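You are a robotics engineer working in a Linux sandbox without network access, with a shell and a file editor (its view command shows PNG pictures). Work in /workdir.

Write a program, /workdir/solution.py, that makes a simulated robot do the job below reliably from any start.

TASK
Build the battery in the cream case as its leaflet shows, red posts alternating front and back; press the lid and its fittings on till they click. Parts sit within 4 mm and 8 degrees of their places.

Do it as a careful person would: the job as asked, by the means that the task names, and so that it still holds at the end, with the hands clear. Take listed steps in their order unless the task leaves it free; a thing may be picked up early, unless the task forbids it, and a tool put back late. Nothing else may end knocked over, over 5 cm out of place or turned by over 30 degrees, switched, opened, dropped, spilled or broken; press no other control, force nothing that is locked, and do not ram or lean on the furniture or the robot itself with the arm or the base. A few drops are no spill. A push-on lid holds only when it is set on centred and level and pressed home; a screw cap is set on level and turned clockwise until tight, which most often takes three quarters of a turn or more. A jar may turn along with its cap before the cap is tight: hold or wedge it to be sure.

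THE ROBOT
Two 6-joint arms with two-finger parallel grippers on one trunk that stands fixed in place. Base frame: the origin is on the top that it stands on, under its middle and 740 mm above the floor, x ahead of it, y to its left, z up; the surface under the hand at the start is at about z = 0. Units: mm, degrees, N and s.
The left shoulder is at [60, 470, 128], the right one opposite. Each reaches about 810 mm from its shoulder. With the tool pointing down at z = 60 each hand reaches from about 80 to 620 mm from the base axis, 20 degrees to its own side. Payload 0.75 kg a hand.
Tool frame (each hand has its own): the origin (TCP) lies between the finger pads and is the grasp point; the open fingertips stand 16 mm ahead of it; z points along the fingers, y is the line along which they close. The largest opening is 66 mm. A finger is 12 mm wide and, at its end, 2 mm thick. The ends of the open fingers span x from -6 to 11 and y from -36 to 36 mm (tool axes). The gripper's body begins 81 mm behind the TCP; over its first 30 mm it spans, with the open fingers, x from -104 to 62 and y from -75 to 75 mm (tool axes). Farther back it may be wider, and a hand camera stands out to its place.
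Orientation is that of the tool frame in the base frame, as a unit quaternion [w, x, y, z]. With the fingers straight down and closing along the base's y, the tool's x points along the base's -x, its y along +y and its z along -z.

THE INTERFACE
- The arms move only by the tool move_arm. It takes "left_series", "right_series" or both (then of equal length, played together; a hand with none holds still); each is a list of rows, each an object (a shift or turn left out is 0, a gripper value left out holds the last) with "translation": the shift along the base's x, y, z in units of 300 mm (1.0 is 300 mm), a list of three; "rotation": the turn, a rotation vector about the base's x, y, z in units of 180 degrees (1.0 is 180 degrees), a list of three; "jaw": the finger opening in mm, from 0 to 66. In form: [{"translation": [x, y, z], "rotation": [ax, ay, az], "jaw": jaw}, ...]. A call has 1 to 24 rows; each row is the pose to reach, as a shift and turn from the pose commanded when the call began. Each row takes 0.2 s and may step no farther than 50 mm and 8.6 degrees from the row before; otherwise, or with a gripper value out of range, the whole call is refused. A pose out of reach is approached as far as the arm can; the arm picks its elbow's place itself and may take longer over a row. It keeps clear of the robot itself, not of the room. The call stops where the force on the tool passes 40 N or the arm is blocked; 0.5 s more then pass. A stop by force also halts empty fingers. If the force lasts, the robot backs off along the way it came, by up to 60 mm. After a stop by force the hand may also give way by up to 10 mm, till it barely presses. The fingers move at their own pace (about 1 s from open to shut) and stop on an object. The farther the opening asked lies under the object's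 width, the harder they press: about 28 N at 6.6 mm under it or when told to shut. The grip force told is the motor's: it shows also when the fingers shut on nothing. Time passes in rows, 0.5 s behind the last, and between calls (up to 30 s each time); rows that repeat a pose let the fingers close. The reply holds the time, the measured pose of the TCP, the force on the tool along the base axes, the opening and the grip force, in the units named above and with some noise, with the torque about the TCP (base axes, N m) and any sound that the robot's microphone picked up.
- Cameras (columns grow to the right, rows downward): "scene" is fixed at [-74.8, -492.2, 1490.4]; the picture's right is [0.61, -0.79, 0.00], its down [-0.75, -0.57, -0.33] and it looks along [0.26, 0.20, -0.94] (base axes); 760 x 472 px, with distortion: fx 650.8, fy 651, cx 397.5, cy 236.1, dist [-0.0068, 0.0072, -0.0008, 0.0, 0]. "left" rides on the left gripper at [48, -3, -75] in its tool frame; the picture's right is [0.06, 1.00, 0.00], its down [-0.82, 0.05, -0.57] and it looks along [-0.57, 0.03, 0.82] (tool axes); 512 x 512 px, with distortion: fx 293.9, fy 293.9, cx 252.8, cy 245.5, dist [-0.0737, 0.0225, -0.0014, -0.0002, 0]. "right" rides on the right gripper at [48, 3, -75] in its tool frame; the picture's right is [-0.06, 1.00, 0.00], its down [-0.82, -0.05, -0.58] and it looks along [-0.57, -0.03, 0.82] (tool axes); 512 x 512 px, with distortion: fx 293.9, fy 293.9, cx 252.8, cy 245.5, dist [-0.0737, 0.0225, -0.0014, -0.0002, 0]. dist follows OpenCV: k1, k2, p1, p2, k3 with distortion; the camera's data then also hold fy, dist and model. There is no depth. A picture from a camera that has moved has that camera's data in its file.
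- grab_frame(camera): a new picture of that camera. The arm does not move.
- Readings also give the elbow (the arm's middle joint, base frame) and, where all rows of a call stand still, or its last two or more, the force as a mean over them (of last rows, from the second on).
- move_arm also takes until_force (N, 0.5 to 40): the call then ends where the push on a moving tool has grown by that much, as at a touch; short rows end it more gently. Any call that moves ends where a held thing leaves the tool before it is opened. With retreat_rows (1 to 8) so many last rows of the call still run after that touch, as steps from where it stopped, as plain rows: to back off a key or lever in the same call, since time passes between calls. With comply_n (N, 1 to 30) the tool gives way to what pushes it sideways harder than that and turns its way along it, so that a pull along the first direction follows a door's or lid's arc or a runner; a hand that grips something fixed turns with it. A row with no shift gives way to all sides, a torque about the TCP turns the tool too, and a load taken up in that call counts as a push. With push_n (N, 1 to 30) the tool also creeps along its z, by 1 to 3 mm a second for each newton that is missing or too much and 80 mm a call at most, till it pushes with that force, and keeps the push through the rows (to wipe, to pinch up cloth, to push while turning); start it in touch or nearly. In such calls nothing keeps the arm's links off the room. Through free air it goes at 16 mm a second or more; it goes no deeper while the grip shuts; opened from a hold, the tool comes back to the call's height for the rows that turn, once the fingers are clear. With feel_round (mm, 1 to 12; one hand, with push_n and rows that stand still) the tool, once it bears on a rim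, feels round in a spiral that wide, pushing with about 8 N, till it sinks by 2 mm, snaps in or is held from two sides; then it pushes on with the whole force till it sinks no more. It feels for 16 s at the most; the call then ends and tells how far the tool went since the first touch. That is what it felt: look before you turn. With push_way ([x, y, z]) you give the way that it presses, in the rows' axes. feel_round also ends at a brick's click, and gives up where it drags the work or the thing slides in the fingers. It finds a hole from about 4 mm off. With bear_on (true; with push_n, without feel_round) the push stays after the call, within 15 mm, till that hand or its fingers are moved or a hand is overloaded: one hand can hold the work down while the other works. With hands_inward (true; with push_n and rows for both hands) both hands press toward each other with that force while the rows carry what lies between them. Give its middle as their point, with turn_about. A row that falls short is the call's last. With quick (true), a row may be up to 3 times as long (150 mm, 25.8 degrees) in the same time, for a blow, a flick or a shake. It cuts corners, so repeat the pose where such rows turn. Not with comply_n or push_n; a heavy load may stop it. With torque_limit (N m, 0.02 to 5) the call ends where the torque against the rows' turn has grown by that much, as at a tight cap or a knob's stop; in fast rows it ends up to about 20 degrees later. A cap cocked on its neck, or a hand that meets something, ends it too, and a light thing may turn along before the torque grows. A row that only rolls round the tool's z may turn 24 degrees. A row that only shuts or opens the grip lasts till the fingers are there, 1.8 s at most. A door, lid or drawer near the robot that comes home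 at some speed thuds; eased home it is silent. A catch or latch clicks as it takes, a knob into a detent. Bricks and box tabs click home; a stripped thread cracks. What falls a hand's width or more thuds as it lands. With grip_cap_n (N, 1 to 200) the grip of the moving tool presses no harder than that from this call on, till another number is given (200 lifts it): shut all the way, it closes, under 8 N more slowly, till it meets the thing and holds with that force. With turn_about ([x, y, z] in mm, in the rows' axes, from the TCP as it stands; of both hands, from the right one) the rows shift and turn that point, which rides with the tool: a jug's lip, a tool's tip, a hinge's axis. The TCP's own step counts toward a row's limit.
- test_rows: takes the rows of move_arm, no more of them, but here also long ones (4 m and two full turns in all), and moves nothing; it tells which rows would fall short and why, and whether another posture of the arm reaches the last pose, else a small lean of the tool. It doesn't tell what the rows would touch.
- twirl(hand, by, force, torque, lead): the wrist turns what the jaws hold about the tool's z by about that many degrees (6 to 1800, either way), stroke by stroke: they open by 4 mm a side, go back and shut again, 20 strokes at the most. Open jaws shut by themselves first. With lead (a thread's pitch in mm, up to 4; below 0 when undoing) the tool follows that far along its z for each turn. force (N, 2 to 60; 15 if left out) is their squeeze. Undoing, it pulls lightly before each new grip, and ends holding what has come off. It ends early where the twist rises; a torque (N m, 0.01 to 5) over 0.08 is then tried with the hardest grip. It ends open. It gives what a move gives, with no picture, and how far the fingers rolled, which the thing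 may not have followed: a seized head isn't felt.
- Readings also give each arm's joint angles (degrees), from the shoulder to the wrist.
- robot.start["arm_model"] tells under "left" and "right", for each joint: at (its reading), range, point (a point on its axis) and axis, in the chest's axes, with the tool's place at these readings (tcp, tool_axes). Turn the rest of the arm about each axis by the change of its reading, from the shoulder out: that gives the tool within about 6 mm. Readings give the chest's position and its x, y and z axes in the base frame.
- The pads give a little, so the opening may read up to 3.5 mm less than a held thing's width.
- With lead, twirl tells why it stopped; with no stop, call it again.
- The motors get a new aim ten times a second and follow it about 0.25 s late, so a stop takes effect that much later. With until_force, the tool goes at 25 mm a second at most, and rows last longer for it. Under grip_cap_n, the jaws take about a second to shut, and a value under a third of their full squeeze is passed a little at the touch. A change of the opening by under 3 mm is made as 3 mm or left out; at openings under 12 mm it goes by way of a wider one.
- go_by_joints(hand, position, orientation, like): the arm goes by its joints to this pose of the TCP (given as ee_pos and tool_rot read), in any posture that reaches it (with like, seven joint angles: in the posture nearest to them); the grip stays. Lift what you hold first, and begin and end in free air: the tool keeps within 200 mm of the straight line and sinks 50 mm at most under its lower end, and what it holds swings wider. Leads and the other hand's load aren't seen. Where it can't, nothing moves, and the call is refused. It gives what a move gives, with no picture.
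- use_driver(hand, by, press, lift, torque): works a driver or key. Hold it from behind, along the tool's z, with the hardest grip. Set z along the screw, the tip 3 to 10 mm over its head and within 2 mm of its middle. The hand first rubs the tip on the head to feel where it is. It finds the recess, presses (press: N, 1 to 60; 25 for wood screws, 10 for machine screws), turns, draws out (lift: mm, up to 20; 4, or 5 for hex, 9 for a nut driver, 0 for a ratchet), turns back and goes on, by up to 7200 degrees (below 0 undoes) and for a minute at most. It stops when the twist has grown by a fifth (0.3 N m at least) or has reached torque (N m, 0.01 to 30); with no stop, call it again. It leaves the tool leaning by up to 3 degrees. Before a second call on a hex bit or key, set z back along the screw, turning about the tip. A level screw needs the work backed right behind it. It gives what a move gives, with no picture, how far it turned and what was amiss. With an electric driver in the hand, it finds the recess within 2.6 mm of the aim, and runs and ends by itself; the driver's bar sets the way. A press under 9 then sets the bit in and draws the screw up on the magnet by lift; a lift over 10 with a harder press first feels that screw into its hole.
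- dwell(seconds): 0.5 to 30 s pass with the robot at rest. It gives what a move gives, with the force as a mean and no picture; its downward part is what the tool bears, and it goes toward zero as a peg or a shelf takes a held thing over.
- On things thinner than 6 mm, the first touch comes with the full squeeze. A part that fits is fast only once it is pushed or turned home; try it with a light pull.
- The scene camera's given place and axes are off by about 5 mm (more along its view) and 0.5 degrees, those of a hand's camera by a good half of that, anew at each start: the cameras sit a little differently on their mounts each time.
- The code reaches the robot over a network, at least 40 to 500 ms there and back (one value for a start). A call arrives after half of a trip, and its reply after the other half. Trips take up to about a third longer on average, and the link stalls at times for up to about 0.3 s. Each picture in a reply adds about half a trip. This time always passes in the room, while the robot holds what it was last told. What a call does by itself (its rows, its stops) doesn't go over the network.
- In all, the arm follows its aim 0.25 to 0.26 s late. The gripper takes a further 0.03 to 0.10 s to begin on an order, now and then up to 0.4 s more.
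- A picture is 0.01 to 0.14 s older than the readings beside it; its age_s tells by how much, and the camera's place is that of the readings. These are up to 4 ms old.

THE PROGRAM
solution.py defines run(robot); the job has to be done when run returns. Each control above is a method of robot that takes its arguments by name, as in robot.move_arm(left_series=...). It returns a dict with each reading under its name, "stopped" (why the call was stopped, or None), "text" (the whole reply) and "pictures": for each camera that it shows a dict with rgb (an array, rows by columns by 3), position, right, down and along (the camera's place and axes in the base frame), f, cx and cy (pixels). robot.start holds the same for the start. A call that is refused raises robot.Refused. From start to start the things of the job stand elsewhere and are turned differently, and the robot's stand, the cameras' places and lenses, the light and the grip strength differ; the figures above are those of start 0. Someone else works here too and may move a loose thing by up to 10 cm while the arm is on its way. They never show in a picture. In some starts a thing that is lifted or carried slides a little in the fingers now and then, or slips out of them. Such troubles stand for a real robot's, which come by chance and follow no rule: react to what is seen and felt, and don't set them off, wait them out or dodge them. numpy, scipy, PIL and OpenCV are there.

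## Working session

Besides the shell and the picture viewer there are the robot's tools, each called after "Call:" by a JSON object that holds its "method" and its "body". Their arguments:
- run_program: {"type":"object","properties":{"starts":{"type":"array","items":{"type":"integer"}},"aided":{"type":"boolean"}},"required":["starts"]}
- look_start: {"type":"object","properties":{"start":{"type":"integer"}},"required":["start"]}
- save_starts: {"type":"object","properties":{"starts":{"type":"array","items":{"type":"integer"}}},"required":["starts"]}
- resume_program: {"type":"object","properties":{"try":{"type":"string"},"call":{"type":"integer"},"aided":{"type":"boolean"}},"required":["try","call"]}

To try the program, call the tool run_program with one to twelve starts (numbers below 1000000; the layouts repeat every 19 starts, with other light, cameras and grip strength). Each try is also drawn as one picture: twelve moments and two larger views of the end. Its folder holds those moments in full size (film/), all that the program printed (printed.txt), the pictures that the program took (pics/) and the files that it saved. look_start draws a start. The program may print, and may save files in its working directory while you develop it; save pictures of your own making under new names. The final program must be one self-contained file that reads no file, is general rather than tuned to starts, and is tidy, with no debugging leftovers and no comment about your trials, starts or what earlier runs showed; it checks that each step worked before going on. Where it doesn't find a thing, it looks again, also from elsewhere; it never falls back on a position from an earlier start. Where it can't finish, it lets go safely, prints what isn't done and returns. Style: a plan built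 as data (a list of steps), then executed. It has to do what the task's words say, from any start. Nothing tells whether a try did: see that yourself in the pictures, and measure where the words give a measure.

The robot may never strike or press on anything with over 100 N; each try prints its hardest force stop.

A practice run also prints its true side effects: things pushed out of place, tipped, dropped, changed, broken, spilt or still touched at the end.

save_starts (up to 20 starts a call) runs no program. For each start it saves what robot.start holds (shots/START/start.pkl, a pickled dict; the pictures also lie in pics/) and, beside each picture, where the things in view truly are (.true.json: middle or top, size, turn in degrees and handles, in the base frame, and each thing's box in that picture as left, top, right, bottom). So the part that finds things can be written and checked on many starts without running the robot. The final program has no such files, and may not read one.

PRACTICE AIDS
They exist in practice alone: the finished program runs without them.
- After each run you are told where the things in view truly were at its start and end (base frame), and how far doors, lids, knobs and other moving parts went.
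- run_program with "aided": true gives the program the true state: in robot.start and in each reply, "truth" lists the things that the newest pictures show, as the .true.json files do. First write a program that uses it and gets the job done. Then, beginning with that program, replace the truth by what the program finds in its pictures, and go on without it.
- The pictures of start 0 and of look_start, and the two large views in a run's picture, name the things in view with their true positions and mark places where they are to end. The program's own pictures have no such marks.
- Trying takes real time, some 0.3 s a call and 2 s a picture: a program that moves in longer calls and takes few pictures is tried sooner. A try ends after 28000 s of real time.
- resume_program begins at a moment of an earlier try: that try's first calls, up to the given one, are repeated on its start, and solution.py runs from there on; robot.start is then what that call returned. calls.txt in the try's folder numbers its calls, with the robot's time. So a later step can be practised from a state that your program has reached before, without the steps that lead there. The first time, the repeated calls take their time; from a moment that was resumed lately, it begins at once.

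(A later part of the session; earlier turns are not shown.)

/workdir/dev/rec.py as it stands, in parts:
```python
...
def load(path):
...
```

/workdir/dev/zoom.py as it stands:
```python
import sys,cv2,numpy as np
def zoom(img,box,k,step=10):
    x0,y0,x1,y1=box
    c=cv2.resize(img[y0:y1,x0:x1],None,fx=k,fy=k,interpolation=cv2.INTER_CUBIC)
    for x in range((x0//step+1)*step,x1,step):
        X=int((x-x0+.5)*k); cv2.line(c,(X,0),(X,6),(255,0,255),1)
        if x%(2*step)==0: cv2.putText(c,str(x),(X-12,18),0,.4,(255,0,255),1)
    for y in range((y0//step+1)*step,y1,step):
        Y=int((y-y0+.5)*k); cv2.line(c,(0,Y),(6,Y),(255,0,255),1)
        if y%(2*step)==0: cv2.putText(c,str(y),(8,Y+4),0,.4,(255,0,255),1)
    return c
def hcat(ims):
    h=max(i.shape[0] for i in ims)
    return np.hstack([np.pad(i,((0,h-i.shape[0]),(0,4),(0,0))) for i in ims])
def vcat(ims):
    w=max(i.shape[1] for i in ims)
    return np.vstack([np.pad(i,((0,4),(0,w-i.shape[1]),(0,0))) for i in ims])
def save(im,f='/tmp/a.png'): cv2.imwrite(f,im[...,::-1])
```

Call:
{"method": "run_program", "body": {"starts": [179,180,181,182,183,184,185,186,187,188], "aided": true}}

```text
start 179: the program ran to its end; ended at 1547 s after 961 calls; force stops 0; side effects: none; picture: runs/056_start179/film.png
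truly, at the start (base frame, mm): empty battery case middle [276.0, -132.0, 46.0], turned -92.0 degrees; plate pack middle [136.0, 219.0, 52.0], turned -20.0 degrees; plate pack middle [494.0, 175.0, 52.0], turned -24.0 degrees; plate pack middle [101.0, -78.0, 52.0], turned 19.0 degrees; plate pack middle [371.0, 184.0, 60.0], turned -90.0 degrees; plate pack middle [481.0, 80.0, 52.0], turned 170.0 degrees; plate pack middle [371.0, 60.0, 60.0], turned -90.0 degrees; cell link middle [381.0, -231.0, 5.0], turned 177.0 degrees; cell link middle [371.0, -402.0, 5.0], turned 113.0 degrees; cell link middle [489.0, -362.0, 5.0], turned -26.0 degrees; cell link middle [288.0, -481.0, 5.0], turned -88.0 degrees; cell link middle [189.0, -57.0, 5.0], turned -41.0 degrees; terminal pillar middle [110.0, -160.0, 20.0], turned -180.0 degrees; terminal pillar middle [242.0, 3.0, 20.0], turned -21.0 degrees; blue battery lid middle [456.0, -85.0, 20.0], turned -92.0 degrees; yellow vent strip middle [22.0, -269.0, 10.0], turned -159.0 degrees
truly, at the end (base frame, mm): empty battery case middle [275.0, -135.0, 46.0], turned -92.0 degrees; plate pack middle [276.0, -93.0, 57.0], turned 88.0 degrees; plate pack middle [272.0, -204.0, 57.0], turned 88.0 degrees; plate pack middle [276.0, -65.0, 57.0], turned -92.0 degrees; plate pack middle [275.0, -121.0, 57.0], turned -92.0 degrees; cell link middle [294.0, -192.0, 98.0], turned -92.0 degrees; terminal pillar middle [250.0, -203.0, 113.0], turned 38.0 degrees; blue battery lid middle [275.0, -135.0, 108.0], turned -92.0 degrees; yellow vent strip middle [285.0, -93.0, 129.0], turned 89.0 degrees; yellow vent strip middle [283.0, -177.0, 129.0], turned 88.0 degrees; green charge eye middle [249.0, -148.0, 127.0], turned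 17.0 degrees; red post cap middle [255.0, -64.0, 127.0], turned 44.0 degrees; black post cap middle [251.0, -204.0, 127.0], turned -89.0 degrees; refilled battery middle [298.0, 480.0, 58.0], turned -90.0 degrees; red terminal boot middle [343.0, 350.0, 15.0], turned -90.0 degrees; brass thumb nut middle [284.0, 350.0, 6.0], turned -90.0 degrees
Setback with the link from cell 5 to 6: the link slipped out of the fingers.
The battery is built.

start 180: the program ran to its end; ended at 1708 s after 1134 calls; force stops 1, the hardest at 43 N; side effects: none; picture: runs/056_start180/film.png
truly, at the start (base frame, mm): empty battery case middle [273.0, -110.0, 46.0], turned -90.0 degrees; plate pack middle [106.0, 186.0, 52.0], turned -139.0 degrees; plate pack middle [181.0, 112.0, 56.0], turned 102.0 degrees; plate pack middle [232.0, 242.0, 52.0], turned -80.0 degrees; plate pack middle [396.0, 249.0, 56.0], turned -179.0 degrees; plate pack middle [453.0, 170.0, 52.0], turned -174.0 degrees; plate pack middle [175.0, -56.0, 52.0], turned -47.0 degrees; cell link middle [371.0, -309.0, 5.0], turned -118.0 degrees; cell link middle [259.0, -420.0, 5.0], turned -89.0 degrees; cell link middle [449.0, -393.0, 5.0], turned 8.0 degrees; cell link middle [175.0, -405.0, 5.0], turned 32.0 degrees; cell link middle [231.0, -516.0, 5.0], turned 41.0 degrees; terminal pillar middle [449.0, -327.0, 20.0], turned 87.0 degrees; terminal pillar middle [200.0, -351.0, 20.0], turned 155.0 degrees; blue battery lid middle [411.0, -115.0, 20.0], turned 85.0 degrees; yellow vent strip middle [283.0, -267.0, 10.0], turned -136.0 degrees
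truly, at the end (base frame, mm): empty battery case middle [274.0, -109.0, 46.0], turned -90.0 degrees; plate pack middle [274.0, -94.0, 57.0], turned -90.0 degrees; plate pack middle [274.0, -66.0, 57.0], turned 90.0 degrees; plate pack middle [274.0, -178.0, 57.0], turned 90.0 degrees; plate pack middle [274.0, -122.0, 57.0], turned 90.0 degrees; blue battery lid middle [274.0, -109.0, 108.0], turned -90.0 degrees; yellow vent strip middle [283.0, -151.0, 129.0], turned 90.0 degrees; yellow vent strip middle [283.0, -67.0, 129.0], turned -89.0 degrees; green charge eye middle [248.0, -123.0, 127.0], turned 56.0 degrees; red post cap middle [252.0, -39.0, 127.0], turned -15.0 degrees; black post cap middle [252.0, -179.0, 127.0], turned 15.0 degrees; refilled battery middle [298.0, 480.0, 58.0], turned -90.0 degrees; red terminal boot middle [343.0, 350.0, 15.0], turned -90.0 degrees; brass thumb nut middle [284.0, 350.0, 6.0], turned -90.0 degrees; black terminal boot middle [343.0, 294.0, 15.0], turned -90.0 degrees; terminal spacer middle [230.0, 350.0, 5.0], turned -90.0 degrees
Setback with the pack in cell 6: the pack slipped out of the fingers.
Setback with the pack in cell 6: something is in the way of the pack.
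Setback with the pack in cell 6: the pack slipped out of the fingers.
Setback with the pack in cell 6: the pack is not where it was.
Setback with the pack in cell 6: the pack is not where it was.
Setback with the pack in cell 6: the pack slipped out of the fingers.
The battery is built.

start 181: the program ran to its end; ended at 1217 s after 993 calls; force stops 0; side effects: none; picture: runs/056_start181/film.png
truly, at the start (base frame, mm): empty battery case middle [273.0, -110.0, 46.0], turned -90.0 degrees; plate pack middle [164.0, 249.0, 52.0], turned -96.0 degrees; plate pack middle [113.0, 180.0, 52.0], turned -159.0 degrees; plate pack middle [118.0, -257.0, 52.0], turned 111.0 degrees; plate pack middle [423.0, 256.0, 52.0], turned 107.0 degrees; plate pack middle [168.0, -53.0, 52.0], turned -93.0 degrees; plate pack middle [520.0, 169.0, 52.0], turned -108.0 degrees; cell link middle [213.0, -239.0, 5.0], turned -17.0 degrees; cell link middle [336.0, -402.0, 5.0], turned -152.0 degrees; cell link middle [475.0, -392.0, 5.0], turned 168.0 degrees; cell link middle [251.0, -301.0, 5.0], turned -158.0 degrees; terminal pillar middle [403.0, -384.0, 20.0], turned 82.0 degrees; terminal pillar middle [155.0, -195.0, 20.0], turned -65.0 degrees; blue battery lid middle [439.0, -96.0, 20.0], turned -92.0 degrees; yellow vent strip middle [431.0, -290.0, 10.0], turned 87.0 degrees; yellow vent strip middle [226.0, -406.0, 10.0], turned 50.0 degrees
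truly, at the end (base frame, mm): empty battery case middle [273.0, -109.0, 46.0], turned -90.0 degrees; plate pack middle [273.0, -67.0, 57.0], turned 90.0 degrees; plate pack middle [274.0, -40.0, 57.0], turned -90.0 degrees; plate pack middle [272.0, -179.0, 57.0], turned 90.0 degrees; plate pack middle [273.0, -95.0, 57.0], turned -90.0 degrees; plate pack middle [273.0, -123.0, 57.0], turned 90.0 degrees; blue battery lid middle [273.0, -109.0, 108.0], turned -90.0 degrees; yellow vent strip middle [282.0, -151.0, 129.0], turned -90.0 degrees; yellow vent strip middle [282.0, -67.0, 129.0], turned -90.0 degrees; green charge eye middle [247.0, -123.0, 127.0], turned 91.0 degrees; red post cap middle [251.0, -39.0, 127.0], turned -21.0 degrees; black post cap middle [251.0, -179.0, 127.0], turned 141.0 degrees; refilled battery middle [298.0, 480.0, 58.0], turned -90.0 degrees; red terminal boot middle [343.0, 350.0, 15.0], turned -90.0 degrees; brass thumb nut middle [284.0, 350.0, 6.0], turned -90.0 degrees; black terminal boot middle [343.0, 294.0, 15.0], turned -90.0 degrees
Setback with the link from cell 4 to 5: the link slipped out of the fingers.
The battery is built.

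start 182: the program ran to its end; ended at 1099 s after 950 calls; force stops 0; side effects: none; picture: runs/056_start182/film.png
truly, at the start (base frame, mm): empty battery case middle [295.0, -135.0, 46.0], turned 112.0 degrees; plate pack middle [192.0, -53.0, 52.0], turned 4.0 degrees; plate pack middle [214.0, 287.0, 19.0], turned 81.0 degrees; plate pack middle [91.0, 47.0, 56.0], turned 108.0 degrees; plate pack middle [457.0, 24.0, 52.0], turned 107.0 degrees; plate pack middle [229.0, 128.0, 60.0], turned 91.0 degrees; plate pack middle [436.0, 141.0, 52.0], turned 41.0 degrees; cell link middle [416.0, -429.0, 5.0], turned -104.0 degrees; cell link middle [361.0, -363.0, 5.0], turned 179.0 degrees; cell link middle [284.0, -413.0, 5.0], turned 127.0 degrees; cell link middle [230.0, -406.0, 5.0], turned -91.0 degrees; cell link middle [532.0, -311.0, 5.0], turned 18.0 degrees; terminal pillar middle [346.0, -313.0, 20.0], turned -180.0 degrees; terminal pillar middle [141.0, -273.0, 20.0], turned -116.0 degrees; blue battery lid middle [440.0, -106.0, 20.0], turned -89.0 degrees; yellow vent strip middle [231.0, -321.0, 10.0], turned -42.0 degrees
truly, at the end (base frame, mm): empty battery case middle [297.0, -133.0, 46.0], turned 112.0 degrees; plate pack middle [271.0, -69.0, 57.0], turned -68.0 degrees; plate pack middle [282.0, -93.0, 57.0], turned 112.0 degrees; blue battery lid middle [297.0, -133.0, 108.0], turned 112.0 degrees; yellow vent strip middle [304.0, -176.0, 129.0], turned -68.0 degrees; yellow vent strip middle [273.0, -98.0, 129.0], turned -68.0 degrees; green charge eye middle [316.0, -111.0, 127.0], turned 42.0 degrees; red post cap middle [343.0, -190.0, 127.0], turned -1.0 degrees; black post cap middle [291.0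, -60.0, 127.0], turned 87.0 degrees; refilled battery middle [298.0, 480.0, 58.0], turned -90.0 degrees; red terminal boot middle [343.0, 350.0, 15.0], turned -90.0 degrees; brass thumb nut middle [284.0, 350.0, 6.0], turned -90.0 degrees; black terminal boot middle [343.0, 294.0, 15.0], turned -90.0 degrees; terminal spacer middle [230.0, 350.0, 5.0], turned -90.0 degrees; brass thumb nut middle [284.0, 294.0, 6.0], turned -90.0 degrees; white vent filter middle [403.0, 322.0, 9.0], turned -90.0 degrees
Setback with the link from cell 4 to 5: the link slipped out of the fingers.
The battery is built.

start 183: the program ran to its end; ended at 1070 s after 897 calls; force stops 0; side effects: none; picture: runs/056_start183/film.png
truly, at the start (base frame, mm): empty battery case middle [263.0, -86.0, 46.0], turned -87.0 degrees; plate pack middle [130.0, 113.0, 52.0], turned -44.0 degrees; plate pack middle [265.0, 122.0, 60.0], turned -90.0 degrees; plate pack middle [146.0, 230.0, 52.0], turned -101.0 degrees; plate pack middle [482.0, 209.0, 52.0], turned -17.0 degrees; plate pack middle [472.0, 97.0, 52.0], turned 159.0 degrees; plate pack middle [139.0, -34.0, 52.0], turned -8.0 degrees; cell link middle [111.0, -217.0, 5.0], turned -113.0 degrees; cell link middle [243.0, -244.0, 5.0], turned -122.0 degrees; cell link middle [388.0, -340.0, 5.0], turned -61.0 degrees; cell link middle [349.0, -220.0, 5.0], turned -174.0 degrees; cell link middle [251.0, -382.0, 5.0], turned -113.0 degrees; terminal pillar middle [162.0, -241.0, 20.0], turned -125.0 degrees; terminal pillar middle [469.0, -376.0, 20.0], turned 151.0 degrees; blue battery lid middle [444.0, -205.0, 20.0], turned 83.0 degrees; yellow vent strip middle [117.0, -329.0, 10.0], turned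 11.0 degrees
truly, at the end (base frame, mm): empty battery case middle [263.0, -86.0, 46.0], turned -86.0 degrees; plate pack middle [262.0, -71.0, 57.0], turned -86.0 degrees; plate pack middle [266.0, -127.0, 57.0], turned -86.0 degrees; plate pack middle [265.0, -99.0, 57.0], turned 94.0 degrees; plate pack middle [269.0, -155.0, 57.0], turned 94.0 degrees; plate pack middle [261.0, -43.0, 57.0], turned 94.0 degrees; plate pack middle [259.0, -17.0, 57.0], turned -87.0 degrees; cell link middle [286.0, -83.0, 98.0], turned 93.0 degrees; cell link middle [289.0, -140.0, 98.0], turned 93.0 degrees; terminal pillar middle [238.0, -17.0, 113.0], turned 27.0 degrees; blue battery lid middle [263.0, -86.0, 108.0], turned -87.0 degrees; yellow vent strip middle [270.0, -44.0, 129.0], turned -87.0 degrees; yellow vent strip middle [275.0, -127.0, 129.0], turned 93.0 degrees; green charge eye middle [238.0, -102.0, 127.0], turned 47.0 degrees; red post cap middle [237.0, -17.0, 127.0], turned -158.0 degrees; black post cap middle [246.0, -157.0, 127.0], turned -102.0 degrees
The battery is built.

start 184: the program ran to its end; ended at 1353 s after 971 calls; force stops 0; side effects: none; picture: runs/056_start184/film.png
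truly, at the start (base frame, mm): empty battery case middle [285.0, -188.0, 46.0], turned -101.0 degrees; plate pack middle [124.0, -203.0, 52.0], turned -13.0 degrees; plate pack middle [134.0, -97.0, 52.0], turned -127.0 degrees; plate pack middle [468.0, -64.0, 52.0], turned 59.0 degrees; plate pack middle [434.0, 160.0, 52.0], turned 140.0 degrees; plate pack middle [139.0, 61.0, 52.0], turned -23.0 degrees; plate pack middle [371.0, -40.0, 60.0], turned -90.0 degrees; cell link middle [191.0, -226.0, 5.0], turned 91.0 degrees; cell link middle [549.0, -480.0, 5.0], turned 140.0 degrees; cell link middle [280.0, -406.0, 5.0], turned 104.0 degrees; cell link middle [42.0, -348.0, 5.0], turned 160.0 degrees; cell link middle [376.0, -375.0, 5.0], turned 132.0 degrees; terminal pillar middle [288.0, -545.0, 20.0], turned 107.0 degrees; terminal pillar middle [426.0, -520.0, 20.0], turned 122.0 degrees; blue battery lid middle [426.0, -236.0, 20.0], turned -102.0 degrees; yellow vent strip middle [186.0, -358.0, 10.0], turned -179.0 degrees
truly, at the end (base frame, mm): empty battery case middle [286.0, -187.0, 46.0], turned -101.0 degrees; plate pack middle [299.0, -118.0, 57.0], turned -101.0 degrees; plate pack middle [288.0, -174.0, 57.0], turned -101.0 degrees; plate pack middle [293.0, -145.0, 57.0], turned 79.0 degrees; plate pack middle [282.0, -200.0, 57.0], turned 79.0 degrees; plate pack middle [277.0, -227.0, 57.0], turned -101.0 degrees; cell link middle [269.0, -156.0, 98.0], turned -101.0 degrees; cell link middle [297.0, -246.0, 98.0], turned -101.0 degrees; cell link middle [318.0, -135.0, 98.0], turned -101.0 degrees; cell link middle [259.0, -209.0, 98.0], turned 79.0 degrees; cell link middle [307.0, -192.0, 98.0], turned -101.0 degrees; terminal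 pillar middle [278.0, -114.0, 113.0], turned 6.0 degrees; terminal pillar middle [250.0, -251.0, 113.0], turned -68.0 degrees; blue battery lid middle [286.0, -187.0, 108.0], turned -101.0 degrees; yellow vent strip middle [302.0, -148.0, 129.0], turned -101.0 degrees; yellow vent strip middle [286.0, -230.0, 129.0], turned 79.0 degrees
Setback with the pack in cell 2: the pack slipped out of the fingers.
Setback with the pack in cell 6: the pack slipped out of the fingers.
Setback with the pack in cell 6: the pack slipped out of the fingers.
The battery is built.

start 185: the program ran to its end; ended at 1238 s after 897 calls; force stops 0; side effects: none; picture: runs/056_start185/film.png
truly, at the start (base frame, mm): empty battery case middle [257.0, -99.0, 46.0], turned -93.0 degrees; plate pack middle [282.0, 201.0, 60.0], turned -88.0 degrees; plate pack middle [172.0, 82.0, 52.0], turned 95.0 degrees; plate pack middle [101.0, -72.0, 52.0], turned 121.0 degrees; plate pack middle [159.0, 272.0, 52.0], turned 175.0 degrees; plate pack middle [124.0, 172.0, 52.0], turned 166.0 degrees; plate pack middle [434.0, 11.0, 52.0], turned -86.0 degrees; cell link middle [363.0, -438.0, 5.0], turned -72.0 degrees; cell link middle [439.0, -251.0, 5.0], turned -56.0 degrees; cell link middle [248.0, -454.0, 5.0], turned -48.0 degrees; cell link middle [455.0, -393.0, 5.0], turned -134.0 degrees; cell link middle [370.0, -286.0, 5.0], turned -88.0 degrees; terminal pillar middle [352.0, -104.0, 20.0], turned -125.0 degrees; terminal pillar middle [221.0, -393.0, 20.0], turned -169.0 degrees; blue battery lid middle [433.0, -110.0, 20.0], turned -90.0 degrees; yellow vent strip middle [106.0, -174.0, 10.0], turned 163.0 degrees
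truly, at the end (base frame, mm): empty battery case middle [257.0, -98.0, 46.0], turned -93.0 degrees; plate pack middle [256.0, -111.0, 57.0], turned 87.0 degrees; plate pack middle [258.0, -83.0, 57.0], turned -93.0 degrees; plate pack middle [262.0, -27.0, 57.0], turned -93.0 degrees; plate pack middle [255.0, -168.0, 57.0], turned 87.0 degrees; plate pack middle [260.0, -55.0, 57.0], turned 87.0 degrees; plate pack middle [256.0, -139.0, 57.0], turned -93.0 degrees; cell link middle [280.0, -98.0, 98.0], turned 87.0 degrees; cell link middle [234.0, -124.0, 98.0], turned 87.0 degrees; cell link middle [283.0, -42.0, 98.0], turned 87.0 degrees; cell link middle [236.0, -69.0, 98.0], turned 87.0 degrees; terminal pillar middle [240.0, -25.0, 113.0], turned 38.0 degrees; blue battery lid middle [257.0, -98.0, 108.0], turned -93.0 degrees; yellow vent strip middle [264.0, -140.0, 129.0], turned -93.0 degrees; yellow vent strip middle [269.0, -56.0, 129.0], turned -93.0 degrees; green charge eye middle [231.0, -110.0, 127.0], turned -20.0 degrees
The battery is built.

start 186: the program ran to its end; ended at 755 s after 492 calls; force stops 33, the hardest at 40 N; side effects: nb pack2 is still touched; picture: runs/056_start186/film.png
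truly, at the start (base frame, mm): empty battery case middle [289.0, -246.0, 46.0], turned -90.0 degrees; plate pack middle [265.0, 84.0, 60.0], turned -90.0 degrees; plate pack middle [477.0, -39.0, 52.0], turned -21.0 degrees; plate pack middle [557.0, 89.0, 52.0], turned 112.0 degrees; plate pack middle [129.0, -51.0, 52.0], turned -140.0 degrees; plate pack middle [371.0, 22.0, 60.0], turned -90.0 degrees; plate pack middle [304.0, 192.0, 29.0], turned -130.0 degrees; cell link middle [383.0, -472.0, 5.0], turned -91.0 degrees; cell link middle [195.0, -298.0, 5.0], turned 20.0 degrees; cell link middle [218.0, -416.0, 5.0], turned 75.0 degrees; cell link middle [164.0, -191.0, 5.0], turned 154.0 degrees; terminal pillar middle [320.0, -101.0, 20.0], turned 21.0 degrees; terminal pillar middle [63.0, -313.0, 20.0], turned -134.0 degrees; blue battery lid middle [465.0, -263.0, 20.0], turned -89.0 degrees; yellow vent strip middle [471.0, -602.0, 10.0], turned 61.0 degrees; yellow vent strip middle [382.0, -211.0, 10.0], turned 74.0 degrees
truly, at the end (base frame, mm): empty battery case middle [288.0, -246.0, 46.0], turned -91.0 degrees; plate pack middle [288.0, -288.0, 57.0], turned -90.0 degrees; plate pack middle [288.0, -205.0, 57.0], turned 89.0 degrees; plate pack middle [561.0, 81.0, 143.0], turned 119.0 degrees; plate pack middle [288.0, -176.0, 57.0], turned -91.0 degrees; plate pack middle [288.0, -233.0, 57.0], turned -91.0 degrees; plate pack middle [287.0, -259.0, 57.0], turned 89.0 degrees; cell link middle [383.0, -472.0, 5.0], turned -91.0 degrees; cell link middle [195.0, -298.0, 5.0], turned 20.0 degrees; cell link middle [218.0, -416.0, 5.0], turned 75.0 degrees; cell link middle [164.0, -191.0, 5.0], turned 154.0 degrees; terminal pillar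 middle [320.0, -101.0, 20.0], turned 21.0 degrees; terminal pillar middle [63.0, -313.0, 20.0], turned -134.0 degrees; blue battery lid middle [465.0, -263.0, 20.0], turned -89.0 degrees; yellow vent strip middle [471.0, -602.0, 10.0], turned 61.0 degrees; yellow vent strip middle [382.0, -211.0, 10.0], turned 74.0 degrees
Setback with the pack in cell 6: the left hand is stuck.
Setback with the pack in cell 6: no free way for the left arm.
Setback with the pack in cell 6: the left hand is stuck.
Setback with the pack in cell 6: no free way for the left arm.
Setback with the pack in cell 6: no free way for the left arm.
Setback with the pack in cell 6: no free way for the left arm.
Setback with the pack in cell 6: the left hand is stuck.
Setback with the pack in cell 6: the left hand is stuck.
Setback with the pack in cell 6: the left hand is stuck.
Setback with the pack in cell 6: the left hand is stuck.
Setback with the pack in cell 6: no free way for the left arm.
Setback with the pack in cell 6: the left hand is stuck.
Stopped: the left hand is stuck. Not done: pack in cell 6, link from cell 1 to 2, link from cell 3 to 4, link from cell 5 to 6, link from cell 2 to 3, link from cell 4 to 5, pillar on cell 1, pillar on cell 6, lid, charge eye, vent strip at the + end, vent strip at the - end, red cap, black cap.
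While clearing the hands: no free way for the left arm

start 187: the program ran to its end; ended at 1152 s after 860 calls; force stops 0; side effects: none; picture: runs/056_start187/film.png
truly, at the start (base frame, mm): empty battery case middle [267.0, -149.0, 46.0], turned -88.0 degrees; plate pack middle [202.0, 203.0, 56.0], turned 25.0 degrees; plate pack middle [133.0, 62.0, 56.0], turned 108.0 degrees; plate pack middle [121.0, -183.0, 52.0], turned 126.0 degrees; plate pack middle [46.0, 174.0, 52.0], turned 37.0 degrees; plate pack middle [45.0, -97.0, 52.0], turned -72.0 degrees; plate pack middle [518.0, 114.0, 52.0], turned 106.0 degrees; cell link middle [237.0, -480.0, 5.0], turned -13.0 degrees; cell link middle [538.0, -456.0, 5.0], turned 30.0 degrees; cell link middle [188.0, -346.0, 5.0], turned 15.0 degrees; cell link middle [85.0, -22.0, 5.0], turned -90.0 degrees; cell link middle [272.0, -303.0, 5.0], turned -82.0 degrees; terminal pillar middle [243.0, -542.0, 20.0], turned 115.0 degrees; terminal pillar middle [292.0, -416.0, 20.0], turned -115.0 degrees; blue battery lid middle [395.0, -218.0, 20.0], turned -104.0 degrees; yellow vent strip middle [369.0, -358.0, 10.0], turned -11.0 degrees
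truly, at the end (base frame, mm): empty battery case middle [269.0, -147.0, 46.0], turned -88.0 degrees; plate pack middle [265.0, -77.0, 57.0], turned -88.0 degrees; plate pack middle [268.0, -133.0, 57.0], turned -87.0 degrees; cell link middle [291.0, -145.0, 98.0], turned 92.0 degrees; cell link middle [245.0, -120.0, 98.0], turned -88.0 degrees; cell link middle [248.0, -176.0, 98.0], turned -88.0 degrees; blue battery lid middle [269.0, -147.0, 108.0], turned -88.0 degrees; yellow vent strip middle [279.0, -189.0, 129.0], turned -88.0 degrees; yellow vent strip middle [276.0, -105.0, 129.0], turned -88.0 degrees; green charge eye middle [243.0, -162.0, 127.0], turned -27.0 degrees; red post cap middle [244.0, -78.0, 127.0], turned -18.0 degrees; black post cap middle [250.0, -218.0, 127.0], turned -80.0 degrees; refilled battery middle [248.0, 430.0, 58.0], turned -90.0 degrees; red terminal boot middle [293.0, 300.0, 15.0], turned -90.0 degrees; brass thumb nut middle [234.0, 300.0, 6.0], turned -90.0 degrees; leaflet middle [532.0, 430.0, 133.0], turned -90.0 degrees
The battery is built.

start 188: the program ran to its end; ended at 991 s after 807 calls; force stops 0; side effects: none; picture: runs/056_start188/film.png
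truly, at the start (base frame, mm): empty battery case middle [309.0, -229.0, 46.0], turned -93.0 degrees; plate pack middle [132.0, 204.0, 52.0], turned 81.0 degrees; plate pack middle [137.0, -291.0, 52.0], turned 91.0 degrees; plate pack middle [61.0, -131.0, 52.0], turned 87.0 degrees; plate pack middle [413.0, 167.0, 52.0], turned 108.0 degrees; plate pack middle [489.0, 19.0, 52.0], turned 4.0 degrees; plate pack middle [445.0, -77.0, 52.0], turned 122.0 degrees; cell link middle [443.0, -385.0, 5.0], turned -25.0 degrees; cell link middle [345.0, -408.0, 5.0], turned -125.0 degrees; cell link middle [208.0, -338.0, 5.0], turned 73.0 degrees; cell link middle [216.0, -243.0, 5.0], turned -22.0 degrees; cell link middle [223.0, -104.0, 5.0], turned -28.0 degrees; terminal pillar middle [256.0, -376.0, 20.0], turned 158.0 degrees; terminal pillar middle [528.0, -463.0, 20.0], turned 57.0 degrees; blue battery lid middle [446.0, -213.0, 20.0], turned -90.0 degrees; yellow vent strip middle [367.0, -545.0, 10.0], turned 96.0 degrees
truly, at the end (base frame, mm): empty battery case middle [309.0, -229.0, 46.0], turned -93.0 degrees; plate pack middle [305.0, -299.0, 57.0], turned 87.0 degrees; cell link middle [285.0, -254.0, 98.0], turned 87.0 degrees; blue battery lid middle [309.0, -229.0, 108.0], turned -93.0 degrees; yellow vent strip middle [316.0, -271.0, 129.0], turned -93.0 degrees; yellow vent strip middle [320.0, -187.0, 129.0], turned 87.0 degrees; green charge eye middle [282.0, -241.0, 127.0], turned -167.0 degrees; red post cap middle [290.0, -158.0, 127.0], turned -108.0 degrees; black post cap middle [283.0, -297.0, 127.0], turned -47.0 degrees; refilled battery middle [298.0, 380.0, 58.0], turned -90.0 degrees; red terminal boot middle [343.0,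 250.0, 15.0], turned -90.0 degrees; long valve cover middle [398.0, 530.0, 7.0], turned -90.0 degrees; brass thumb nut middle [284.0, 250.0, 6.0], turned -90.0 degrees; terminal spacer middle [230.0, 250.0, 5.0], turned -90.0 degrees; leaflet middle [582.0, 380.0, 133.0], turned -90.0 degrees; black terminal boot middle [343.0, 194.0, 15.0], turned -90.0 degrees
The battery is built.
```

```bash
cd /workdir/dev; cat > s186.py <<'E'
from lab import *
run,a,b=sys.argv[1],int(sys.argv[2]),int(sys.argv[3])
L=load('/workdir/runs/'+run+'/log.pkl')
for i,(n,k,r) in enumerate(L):
    if a<=i<=b and n in('move_arm','go_by_joints') and ('left_series' in k or k.get('hand')=='left'):
        s=k.get('left_series',[{'translation':[0,0,0]}])
        print(i,'%.1f'%r['time'],n[:4],len(s),(np.array(s[-1]['translation'])*300).round(),np.round(r['left_ee_pos']),r['left_wrist_force'],np.round(r['left_joint angles'],1)[[0,1,3,4,5,6]],r['left_width'],(r['stopped'] or '')[:10]+(r['stopped'] or '')[22:75])
E
grep -n "STEP 5" -A12 ../runs/056_start186/notes.txt | cut -c1-200; python3 s186.py 056_start186 415 500
```

```text
197: 366  521 STEP 5 pack in cell 6 cpu 53
198- 366  521   relay pack [556.1   87.04   1.78  -0.15  -0.21 111.46] left 23 140 [168. -56.   0.   0.   0. -30.]
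199- 371  531 confirm pack 0.77 139 0.77 139 [ 0.04 -0.06  0.13  0.21 -0.27  0.2 ]
200- 373  533 confirm pack 0.74 257 0.72 118 [ 0.23  0.66  1.43 -0.03  0.14 -0.17]
201- 382  542 confirm pack 0.7 91 0.7 91 [-0.33 -0.3  -0.42  0.08  0.07  0.17]
202- 388  554 TROUBLE pack in cell 6 the left hand is stuck
203- 391  561   anchor jump [-9.49 -1.6   8.46  0.81 -0.94  0.71] 560.9
204- 391  561   landing False [555.85  86.87   2.92   0.09   0.01 111.66]
205- 392  563   travel 20.0 est position: [0.0, -0.1, 128.2]
206-chest axes: [[1.0, 0.0, -0.0001], [0.0, 1.0, 0.0], [0.0001, 0.0, 1.0]]
207-stops so far: 8, the hardest at 40 N
208-stopped in row 5 (left hand): the force on the tool passed its limit at 40 N (the readings are from after the stop); the commanded pose is now the measured one
209- 392  563 TROUBLE pack in cell 6 no free way for the left arm
415 600.6 move 21 [-35.  29. 141.] [548.  83.  88.] [2.0, -3.6, -2.2] [ 51.9  51.   49.1 -50.3  71.9 -94.3] 23.0 stopped in hand): the force on the tool passed its limit at 40 
416 602.5 move 21 [-39.  27. 168.] [551.  80. 107.] [-2.9, 2.7, -2.9] [ 52.   50.7  46.1 -49.9  73.6 -95.9] 23.0 stopped in hand): the force on the tool passed its limit at 40 
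417 604.2 move 21 [-38.  26. 159.] [551.  77. 118.] [-1.1, 0.1, -1.2] [ 52.2  50.7  44.4 -50.1  74.2 -96.3] 23.0 stopped in hand): the force on the tool passed its limit at 40 
418 606.2 move 21 [-37.  25. 160.] [552.  74. 126.] [0.5, -2.0, -2.6] [ 52.4  50.7  43.1 -50.3  74.7 -96. ] 23.0 stopped in hand): the force on the tool passed its limit at 40 
419 608.2 move 21 [-36.  24. 162.] [552.  69. 142.] [-3.1, 3.5, -2.9] [ 52.7  50.6  40.5 -50.3  75.6 -96.2] 23.0 stopped in hand): the force on the tool passed its limit at 40 
420 611.9 move 21 [-30.  19. 259.] [555.  59. 216.] [-11.1, 13.5, -7.8] [  53.1   51.7   25.6  -49.3   80.2 -101.6] 23.0 stopped int hand): the force on the tool passed its limit at 40
421 612.8 go_b 1 [0 0 0] [554.  57. 201.] [0.2, -0.7, -1.7] [  53.1   52.3   26.7  -48.8   80.1 -101.2] 23.0 
422 614.6 move 21 [-33.  49.  18.] [553.  57. 178.] [-11.3, 15.6, -7.0] [  53.1   52.9   29.2  -48.4   79.7 -100.9] 23.0 stopped in hand): the force on the tool passed its limit at 40 
423 619.1 move 21 [ -9.   6. 159.] [558.  48. 219.] [14.0, -18.7, -16.5] [  53.5   57.4   14.2  -48.9   82.5 -103.7] 23.0 
424 620.2 go_b 1 [0 0 0] [559.  48. 213.] [5.9, -7.2, -4.6] [  53.5   57.1   15.8  -49.    81.9 -103. ] 23.0 
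425 622.4 move 21 [-20.  35.  -4.] [557.  48. 173.] [-7.1, 8.9, -6.6] [  53.5   57.    22.7  -48.7   80.6 -102.2] 23.0 stopped in hand): the force on the tool passed its limit at 40 
426 625.0 move 21 [-21.  20. 211.] [558.  47. 190.] [0.1, -0.3, -5.2] [  53.5   59.8   14.2  -48.5   83.4 -105.8] 23.0 
427 626.0 go_b 1 [0 0 0] [558.  47. 190.] [-0.9, 1.1, -4.6] [  53.5   59.7   14.3  -48.5   83.3 -105.8] 23.0 
428 628.2 move 21 [-23.  39.  17.] [556.  49. 151.] [-8.8, 12.2, -6.0] [  53.5   59.3   21.7  -48.4   81.8 -104.1] 23.0 stopped in hand): the force on the tool passed its limit at 40 
429 631.4 move 21 [-21.  18. 216.] [556.  49. 167.] [4.1, -4.2, -14.5] [  53.5   62.9   11.9  -48.3   85.5 -108.3] 23.0 
430 633.0 move 21 [-55.  49. 302.] [554.  51. 137.] [-6.8, 8.9, -5.6] [  53.5   62.4   17.8  -47.9   84.6 -107.4] 23.0 stopped in hand): the force on the tool passed its limit at 40 
431 636.2 move 21 [-29.  25. 253.] [551.  56. 140.] [-4.4, 6.4, -3.5] [  53.5   63.    15.7  -47.8   87.  -110.7] 23.0 stopped int hand): the force on the tool passed its limit at 40
432 639.1 move 21 [-32.  28. 264.] [548.  60. 121.] [6.4, -8.1, -4.5] [  53.5   63.1   18.8  -48.    87.2 -111. ] 23.0 stopped int hand): the force on the tool passed its limit at 40
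433 641.9 move 21 [-24.  21. 233.] [548.  62. 129.] [13.1, -16.8, -16.1] [  53.5   63.3   17.4  -48.5   88.4 -112.7] 23.0 
434 644.0 move 21 [-32.  25. 238.] [547.  65. 140.] [4.8, -7.4, -14.6] [  53.5   63.6   14.6  -48.6   90.1 -114.4] 23.0 
435 645.6 move 21 [-59.  51. 324.] [544.  67. 129.] [4.0, -6.2, -4.4] [  53.5   63.3   17.   -48.2   90.4 -114.9] 23.0 stopped in hand): the arm was blocked; the commanded pose is no
436 648.6 move 21 [-29.  19. 249.] [544.  69. 142.] [3.7, -4.9, -16.3] [  53.5   64.6   12.2  -48.8   92.5 -117.3] 23.0 
437 650.9 move 21 [-42.  31. 267.] [541.  72. 131.] [-1.0, 2.4, -4.8] [  53.5   63.3   16.6  -48.7   92.1 -117. ] 23.0 stopped in hand): the force on the tool passed its limit at 40 
438 653.3 move 21 [-32.  20. 259.] [541.  75. 144.] [5.3, -6.4, -14.6] [  53.5   63.9   13.4  -49.4   93.8 -118.8] 23.0 
439 655.0 move 21 [-60.  45. 313.] [534.  78. 131.] [3.6, -6.1, -5.6] [  53.8   63.2   16.9  -49.1   94.5 -119.3] 23.0 stopped in hand): the arm was blocked; the commanded pose is no
440 656.9 move 21 [-30.  16. 236.] [536.  78. 142.] [-0.1, -0.1, -6.8] [  53.7   63.7   13.8  -49.4   95.5 -120.5] 23.0 
441 659.1 move 21 [-54.  37. 292.] [530.  80. 126.] [6.1, -7.5, -5.5] [  53.9   63.1   17.8  -49.2   95.6 -120.2] 23.0 stopped in hand): the force on the tool passed its limit at 40 
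442 661.7 move 21 [-27.  12. 217.] [530.  83. 145.] [5.3, -6.6, -12.5] [  53.9   63.6   13.5  -50.1   97.7 -122.8] 23.0 
443 663.9 move 21 [-52.  34. 284.] [524.  86. 140.] [-1.1, 1.7, -2.3] [  54.2   63.2   15.3  -50.    99.1 -124.2] 23.0 stopped in hand): the arm was blocked; the commanded pose is no
444 666.9 move 21 [-37.  20. 258.] [520.  89. 137.] [-0.2, -1.3, -4.1] [  54.4   63.2   16.   -50.5  100.3 -125.1] 23.0 stopped int hand): the arm was blocked; the commanded pose is n
445 669.4 move 21 [-31.  14. 233.] [519.  90. 146.] [5.5, -7.0, -16.4] [  54.5   64.    12.9  -51.5  101.6 -126.8] 23.0 
446 671.8 move 21 [-41.  22. 242.] [513.  91. 145.] [-2.5, 4.1, -2.2] [  54.9   63.6   14.1  -51.6  102.8 -127.8] 23.0 stopped in hand): the arm was blocked; the commanded pose is no
447 674.8 move 21 [-32.  15. 233.] [510.  92. 133.] [4.3, -6.2, -4.1] [  55.3   62.8   18.3  -52.   102.2 -126.3] 23.0 stopped int hand): the force on the tool passed its limit at 40
448 677.8 move 21 [-28.   9. 211.] [506.  93. 147.] [5.9, -8.9, -20.6] [  55.6   64.3   12.9  -53.5  105.2 -129.5] 23.0 
449 679.3 move 21 [-53.  31. 275.] [502.  94. 136.] [0.6, -1.3, -4.1] [  55.7   63.4   16.8  -52.9  104.7 -128.9] 23.0 stopped in hand): the arm was blocked; the commanded pose is no
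450 681.9 move 21 [-30.   9. 209.] [501.  94. 150.] [6.0, -8.0, -16.0] [  56.    63.8   13.7  -54.   106.1 -130.2] 23.0 
451 684.4 move 21 [-37.  17. 219.] [496.  94. 144.] [0.8, -2.4, -4.2] [  56.4   63.3   16.1  -53.9  106.7 -130.5] 23.0 stopped in hand): the arm was blocked; the commanded pose is no
452 687.1 move 21 [-36.  14. 232.] [492.  98. 183.] [2.6, -3.6, -9.7] [  56.6   60.8   13.4  -55.2  108.3 -132.3] 23.0 
453 689.4 move 21 [-39.  26. 230.] [485.  96. 275.] [2.2, -2.9, -8.9] [  57.3   52.    11.5  -54.3  105.4 -127.6] 23.0 
454 690.4 go_b 1 [0 0 0] [485.  96. 275.] [-0.2, -1.0, -3.7] [  57.4   51.6   12.4  -54.1  105.1 -127. ] 23.0 
455 692.9 move 21 [ 32.   3. -36.] [502.  89. 236.] [-1.0, 3.9, -6.7] [  56.4   49.4   24.7  -52.5   97.9 -119.3] 23.0 stopped in hand): the force on the tool passed its limit at 40 
456 693.9 go_b 1 [0 0 0] [501.  87. 225.] [-2.1, 3.3, -2.4] [  56.4   50.4   24.6  -51.8   98.1 -119.4] 23.0 
457 699.0 move 21 [16. 20.  0.] [518. 103. 203.] [12.6, -17.5, -2.3] [  53.4   37.4   52.6  -49.4   79.  -101.1] 23.0 
458 700.3 move 3 [-1.  4. -6.] [516. 107. 198.] [9.2, -13.7, -4.7] [ 53.   35.   57.5 -49.2  75.8 -97.8] 23.0 
460 703.7 move 11 [  39.  -33. -116.] [550.  82.  96.] [-10.7, 13.4, -4.6] [ 51.8  49.5  50.6 -50.8  70.1 -92.5] 23.0 
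461 704.9 move 2 [ -3.   1. -27.] [551.  81.  77.] [-0.2, -1.5, -0.7] [ 51.8  50.8  51.9 -51.6  68.4 -90.4] 23.0 
463 706.8 move 4 [ -1.   1. -18.] [549.  82.  60.] [0.3, -1.8, -0.3] [ 51.9  51.4  54.  -52.4  66.8 -88.3] 23.0 
464 709.1 move 2 [0. 0. 0.] [549.  82.  60.] [-0.3, 1.7, -0.6] [ 51.9  51.4  54.  -52.4  66.8 -88.3] 44.8 
465 711.3 move 7 [-41.  31. 127.] [515. 112. 177.] [9.4, -12.2, -0.1] [ 52.9  34.5  62.5 -50.3  73.  -94.6] 44.8 
467 714.5 move 2 [-20.  -9.   5.] [492. 103. 178.] [1.9, -1.7, -4.9] [  52.9   34.2   58.2  -39.2   77.9 -100.6] 44.8 
470 716.8 move 4 [ 39. -32. -86.] [528.  74. 107.] [-9.7, 12.7, -0.5] [ 51.7  47.8  47.  -39.2  74.8 -99.4] 44.8 
472 718.7 move 3 [ -3.  -1. -26.] [527.  73.  85.] [1.2, -1.3, 3.3] [ 51.9  48.7  49.6 -40.3  72.3 -97.1] 44.8 
473 719.7 move 1 [0. 0. 1.] [526.  74.  83.] [2.4, -4.1, 2.0] [ 52.   48.7  50.1 -40.3  72.1 -97. ] 44.8 
474 720.8 move 2 [ 0. -1. 16.] [526.  74.  83.] [3.7, -4.7, -2.1] [ 52.   48.7  50.1 -40.3  72.2 -97. ] 44.8 
475 722.2 move 2 [  0.   1. -34.] [525.  74.  66.] [0.1, -0.6, 2.9] [ 52.   49.4  51.9 -40.7  70.3 -95.1] 44.8 
476 723.1 move 1 [ 1. -0. -2.] [526.  72.  64.] [-2.8, 2.4, 2.8] [ 52.   49.6  51.9 -40.7  69.7 -95.1] 44.8 
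478 725.2 move 2 [0. 0. 0.] [527.  72.  64.] [1.4, -2.2, 4.2] [ 52.   49.6  52.1 -41.   69.4 -94.8] 23.0 
479 727.7 move 21 [-40.  30. 207.] [524.  74.  89.] [2.8, -4.2, -1.2] [ 52.1  49.   47.9 -39.3  74.7 -99.2] 23.0 stopped in hand): the force on the tool passed its limit at 40 
480 730.1 move 21 [-39.  32. 171.] [524.  73. 113.] [-2.3, 2.6, -2.5] [  52.1   48.6   44.2  -38.8   77.9 -101.5] 23.0 stopped in hand): the force on the tool passed its limit at 40 
481 732.1 move 21 [-39.  31. 147.] [522.  72. 118.] [-5.1, 5.0, -3.1] [  52.4   48.2   44.1  -38.9   78.3 -101.4] 23.0 stopped in hand): the force on the tool passed its limit at 40 
482 734.1 move 21 [-39.  31. 144.] [523.  72. 124.] [1.8, -1.5, -1.9] [  52.3   48.1   43.2  -39.    78.9 -101.8] 23.0 stopped in hand): the force on the tool passed its limit at 40 
483 736.2 move 21 [-38.  30. 147.] [521.  70. 129.] [3.3, -5.0, -1.3] [  52.7   48.    42.6  -39.3   79.4 -101.8] 23.0 stopped in hand): the force on the tool passed its limit at 40 
484 739.9 move 21 [-29.  20. 254.] [524.  62. 192.] [-11.1, 15.7, -9.7] [  53.    48.8   29.6  -38.8   85.4 -106.2] 23.0 stopped int hand): the force on the tool passed its limit at 40
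485 742.2 move 21 [-32.  22. 202.] [528.  53. 221.] [-8.2, 12.2, -8.9] [  53.3   48.8   25.1  -39.1   84.6 -105.4] 23.0 stopped in hand): the force on the tool passed its limit at 40 
486 743.2 go_b 1 [0 0 0] [527.  52. 206.] [-7.1, 10.2, -7.1] [  53.3   49.3   26.5  -38.6   84.3 -104.8] 23.0 
487 745.2 move 21 [-39.  52.  18.] [524.  54. 184.] [-5.0, 7.5, -5.5] [  53.3   49.2   30.2  -38.1   83.6 -104.4] 23.0 stopped in hand): the force on the tool passed its limit at 40 
489 750.6 move 21 [ -6.   4. 145.] [529.  48. 219.] [5.6, -7.0, -15.9] [  53.3   55.6   11.9  -38.3   89.9 -109.5] 23.0 
490 751.7 go_b 1 [0 0 0] [530.  46. 198.] [13.5, -17.9, -6.8] [  53.3   54.3   18.4  -38.4   87.1 -107.3] 23.0 
491 754.2 move 21 [-11. 139.  45.] [537.  71. 172.] [-2.0, 1.4, -2.6] [  50.6   53.5   22.9  -35.4   88.6 -101.4] 23.0 stopped in hand): the force on the tool passed its limit at 40 
```

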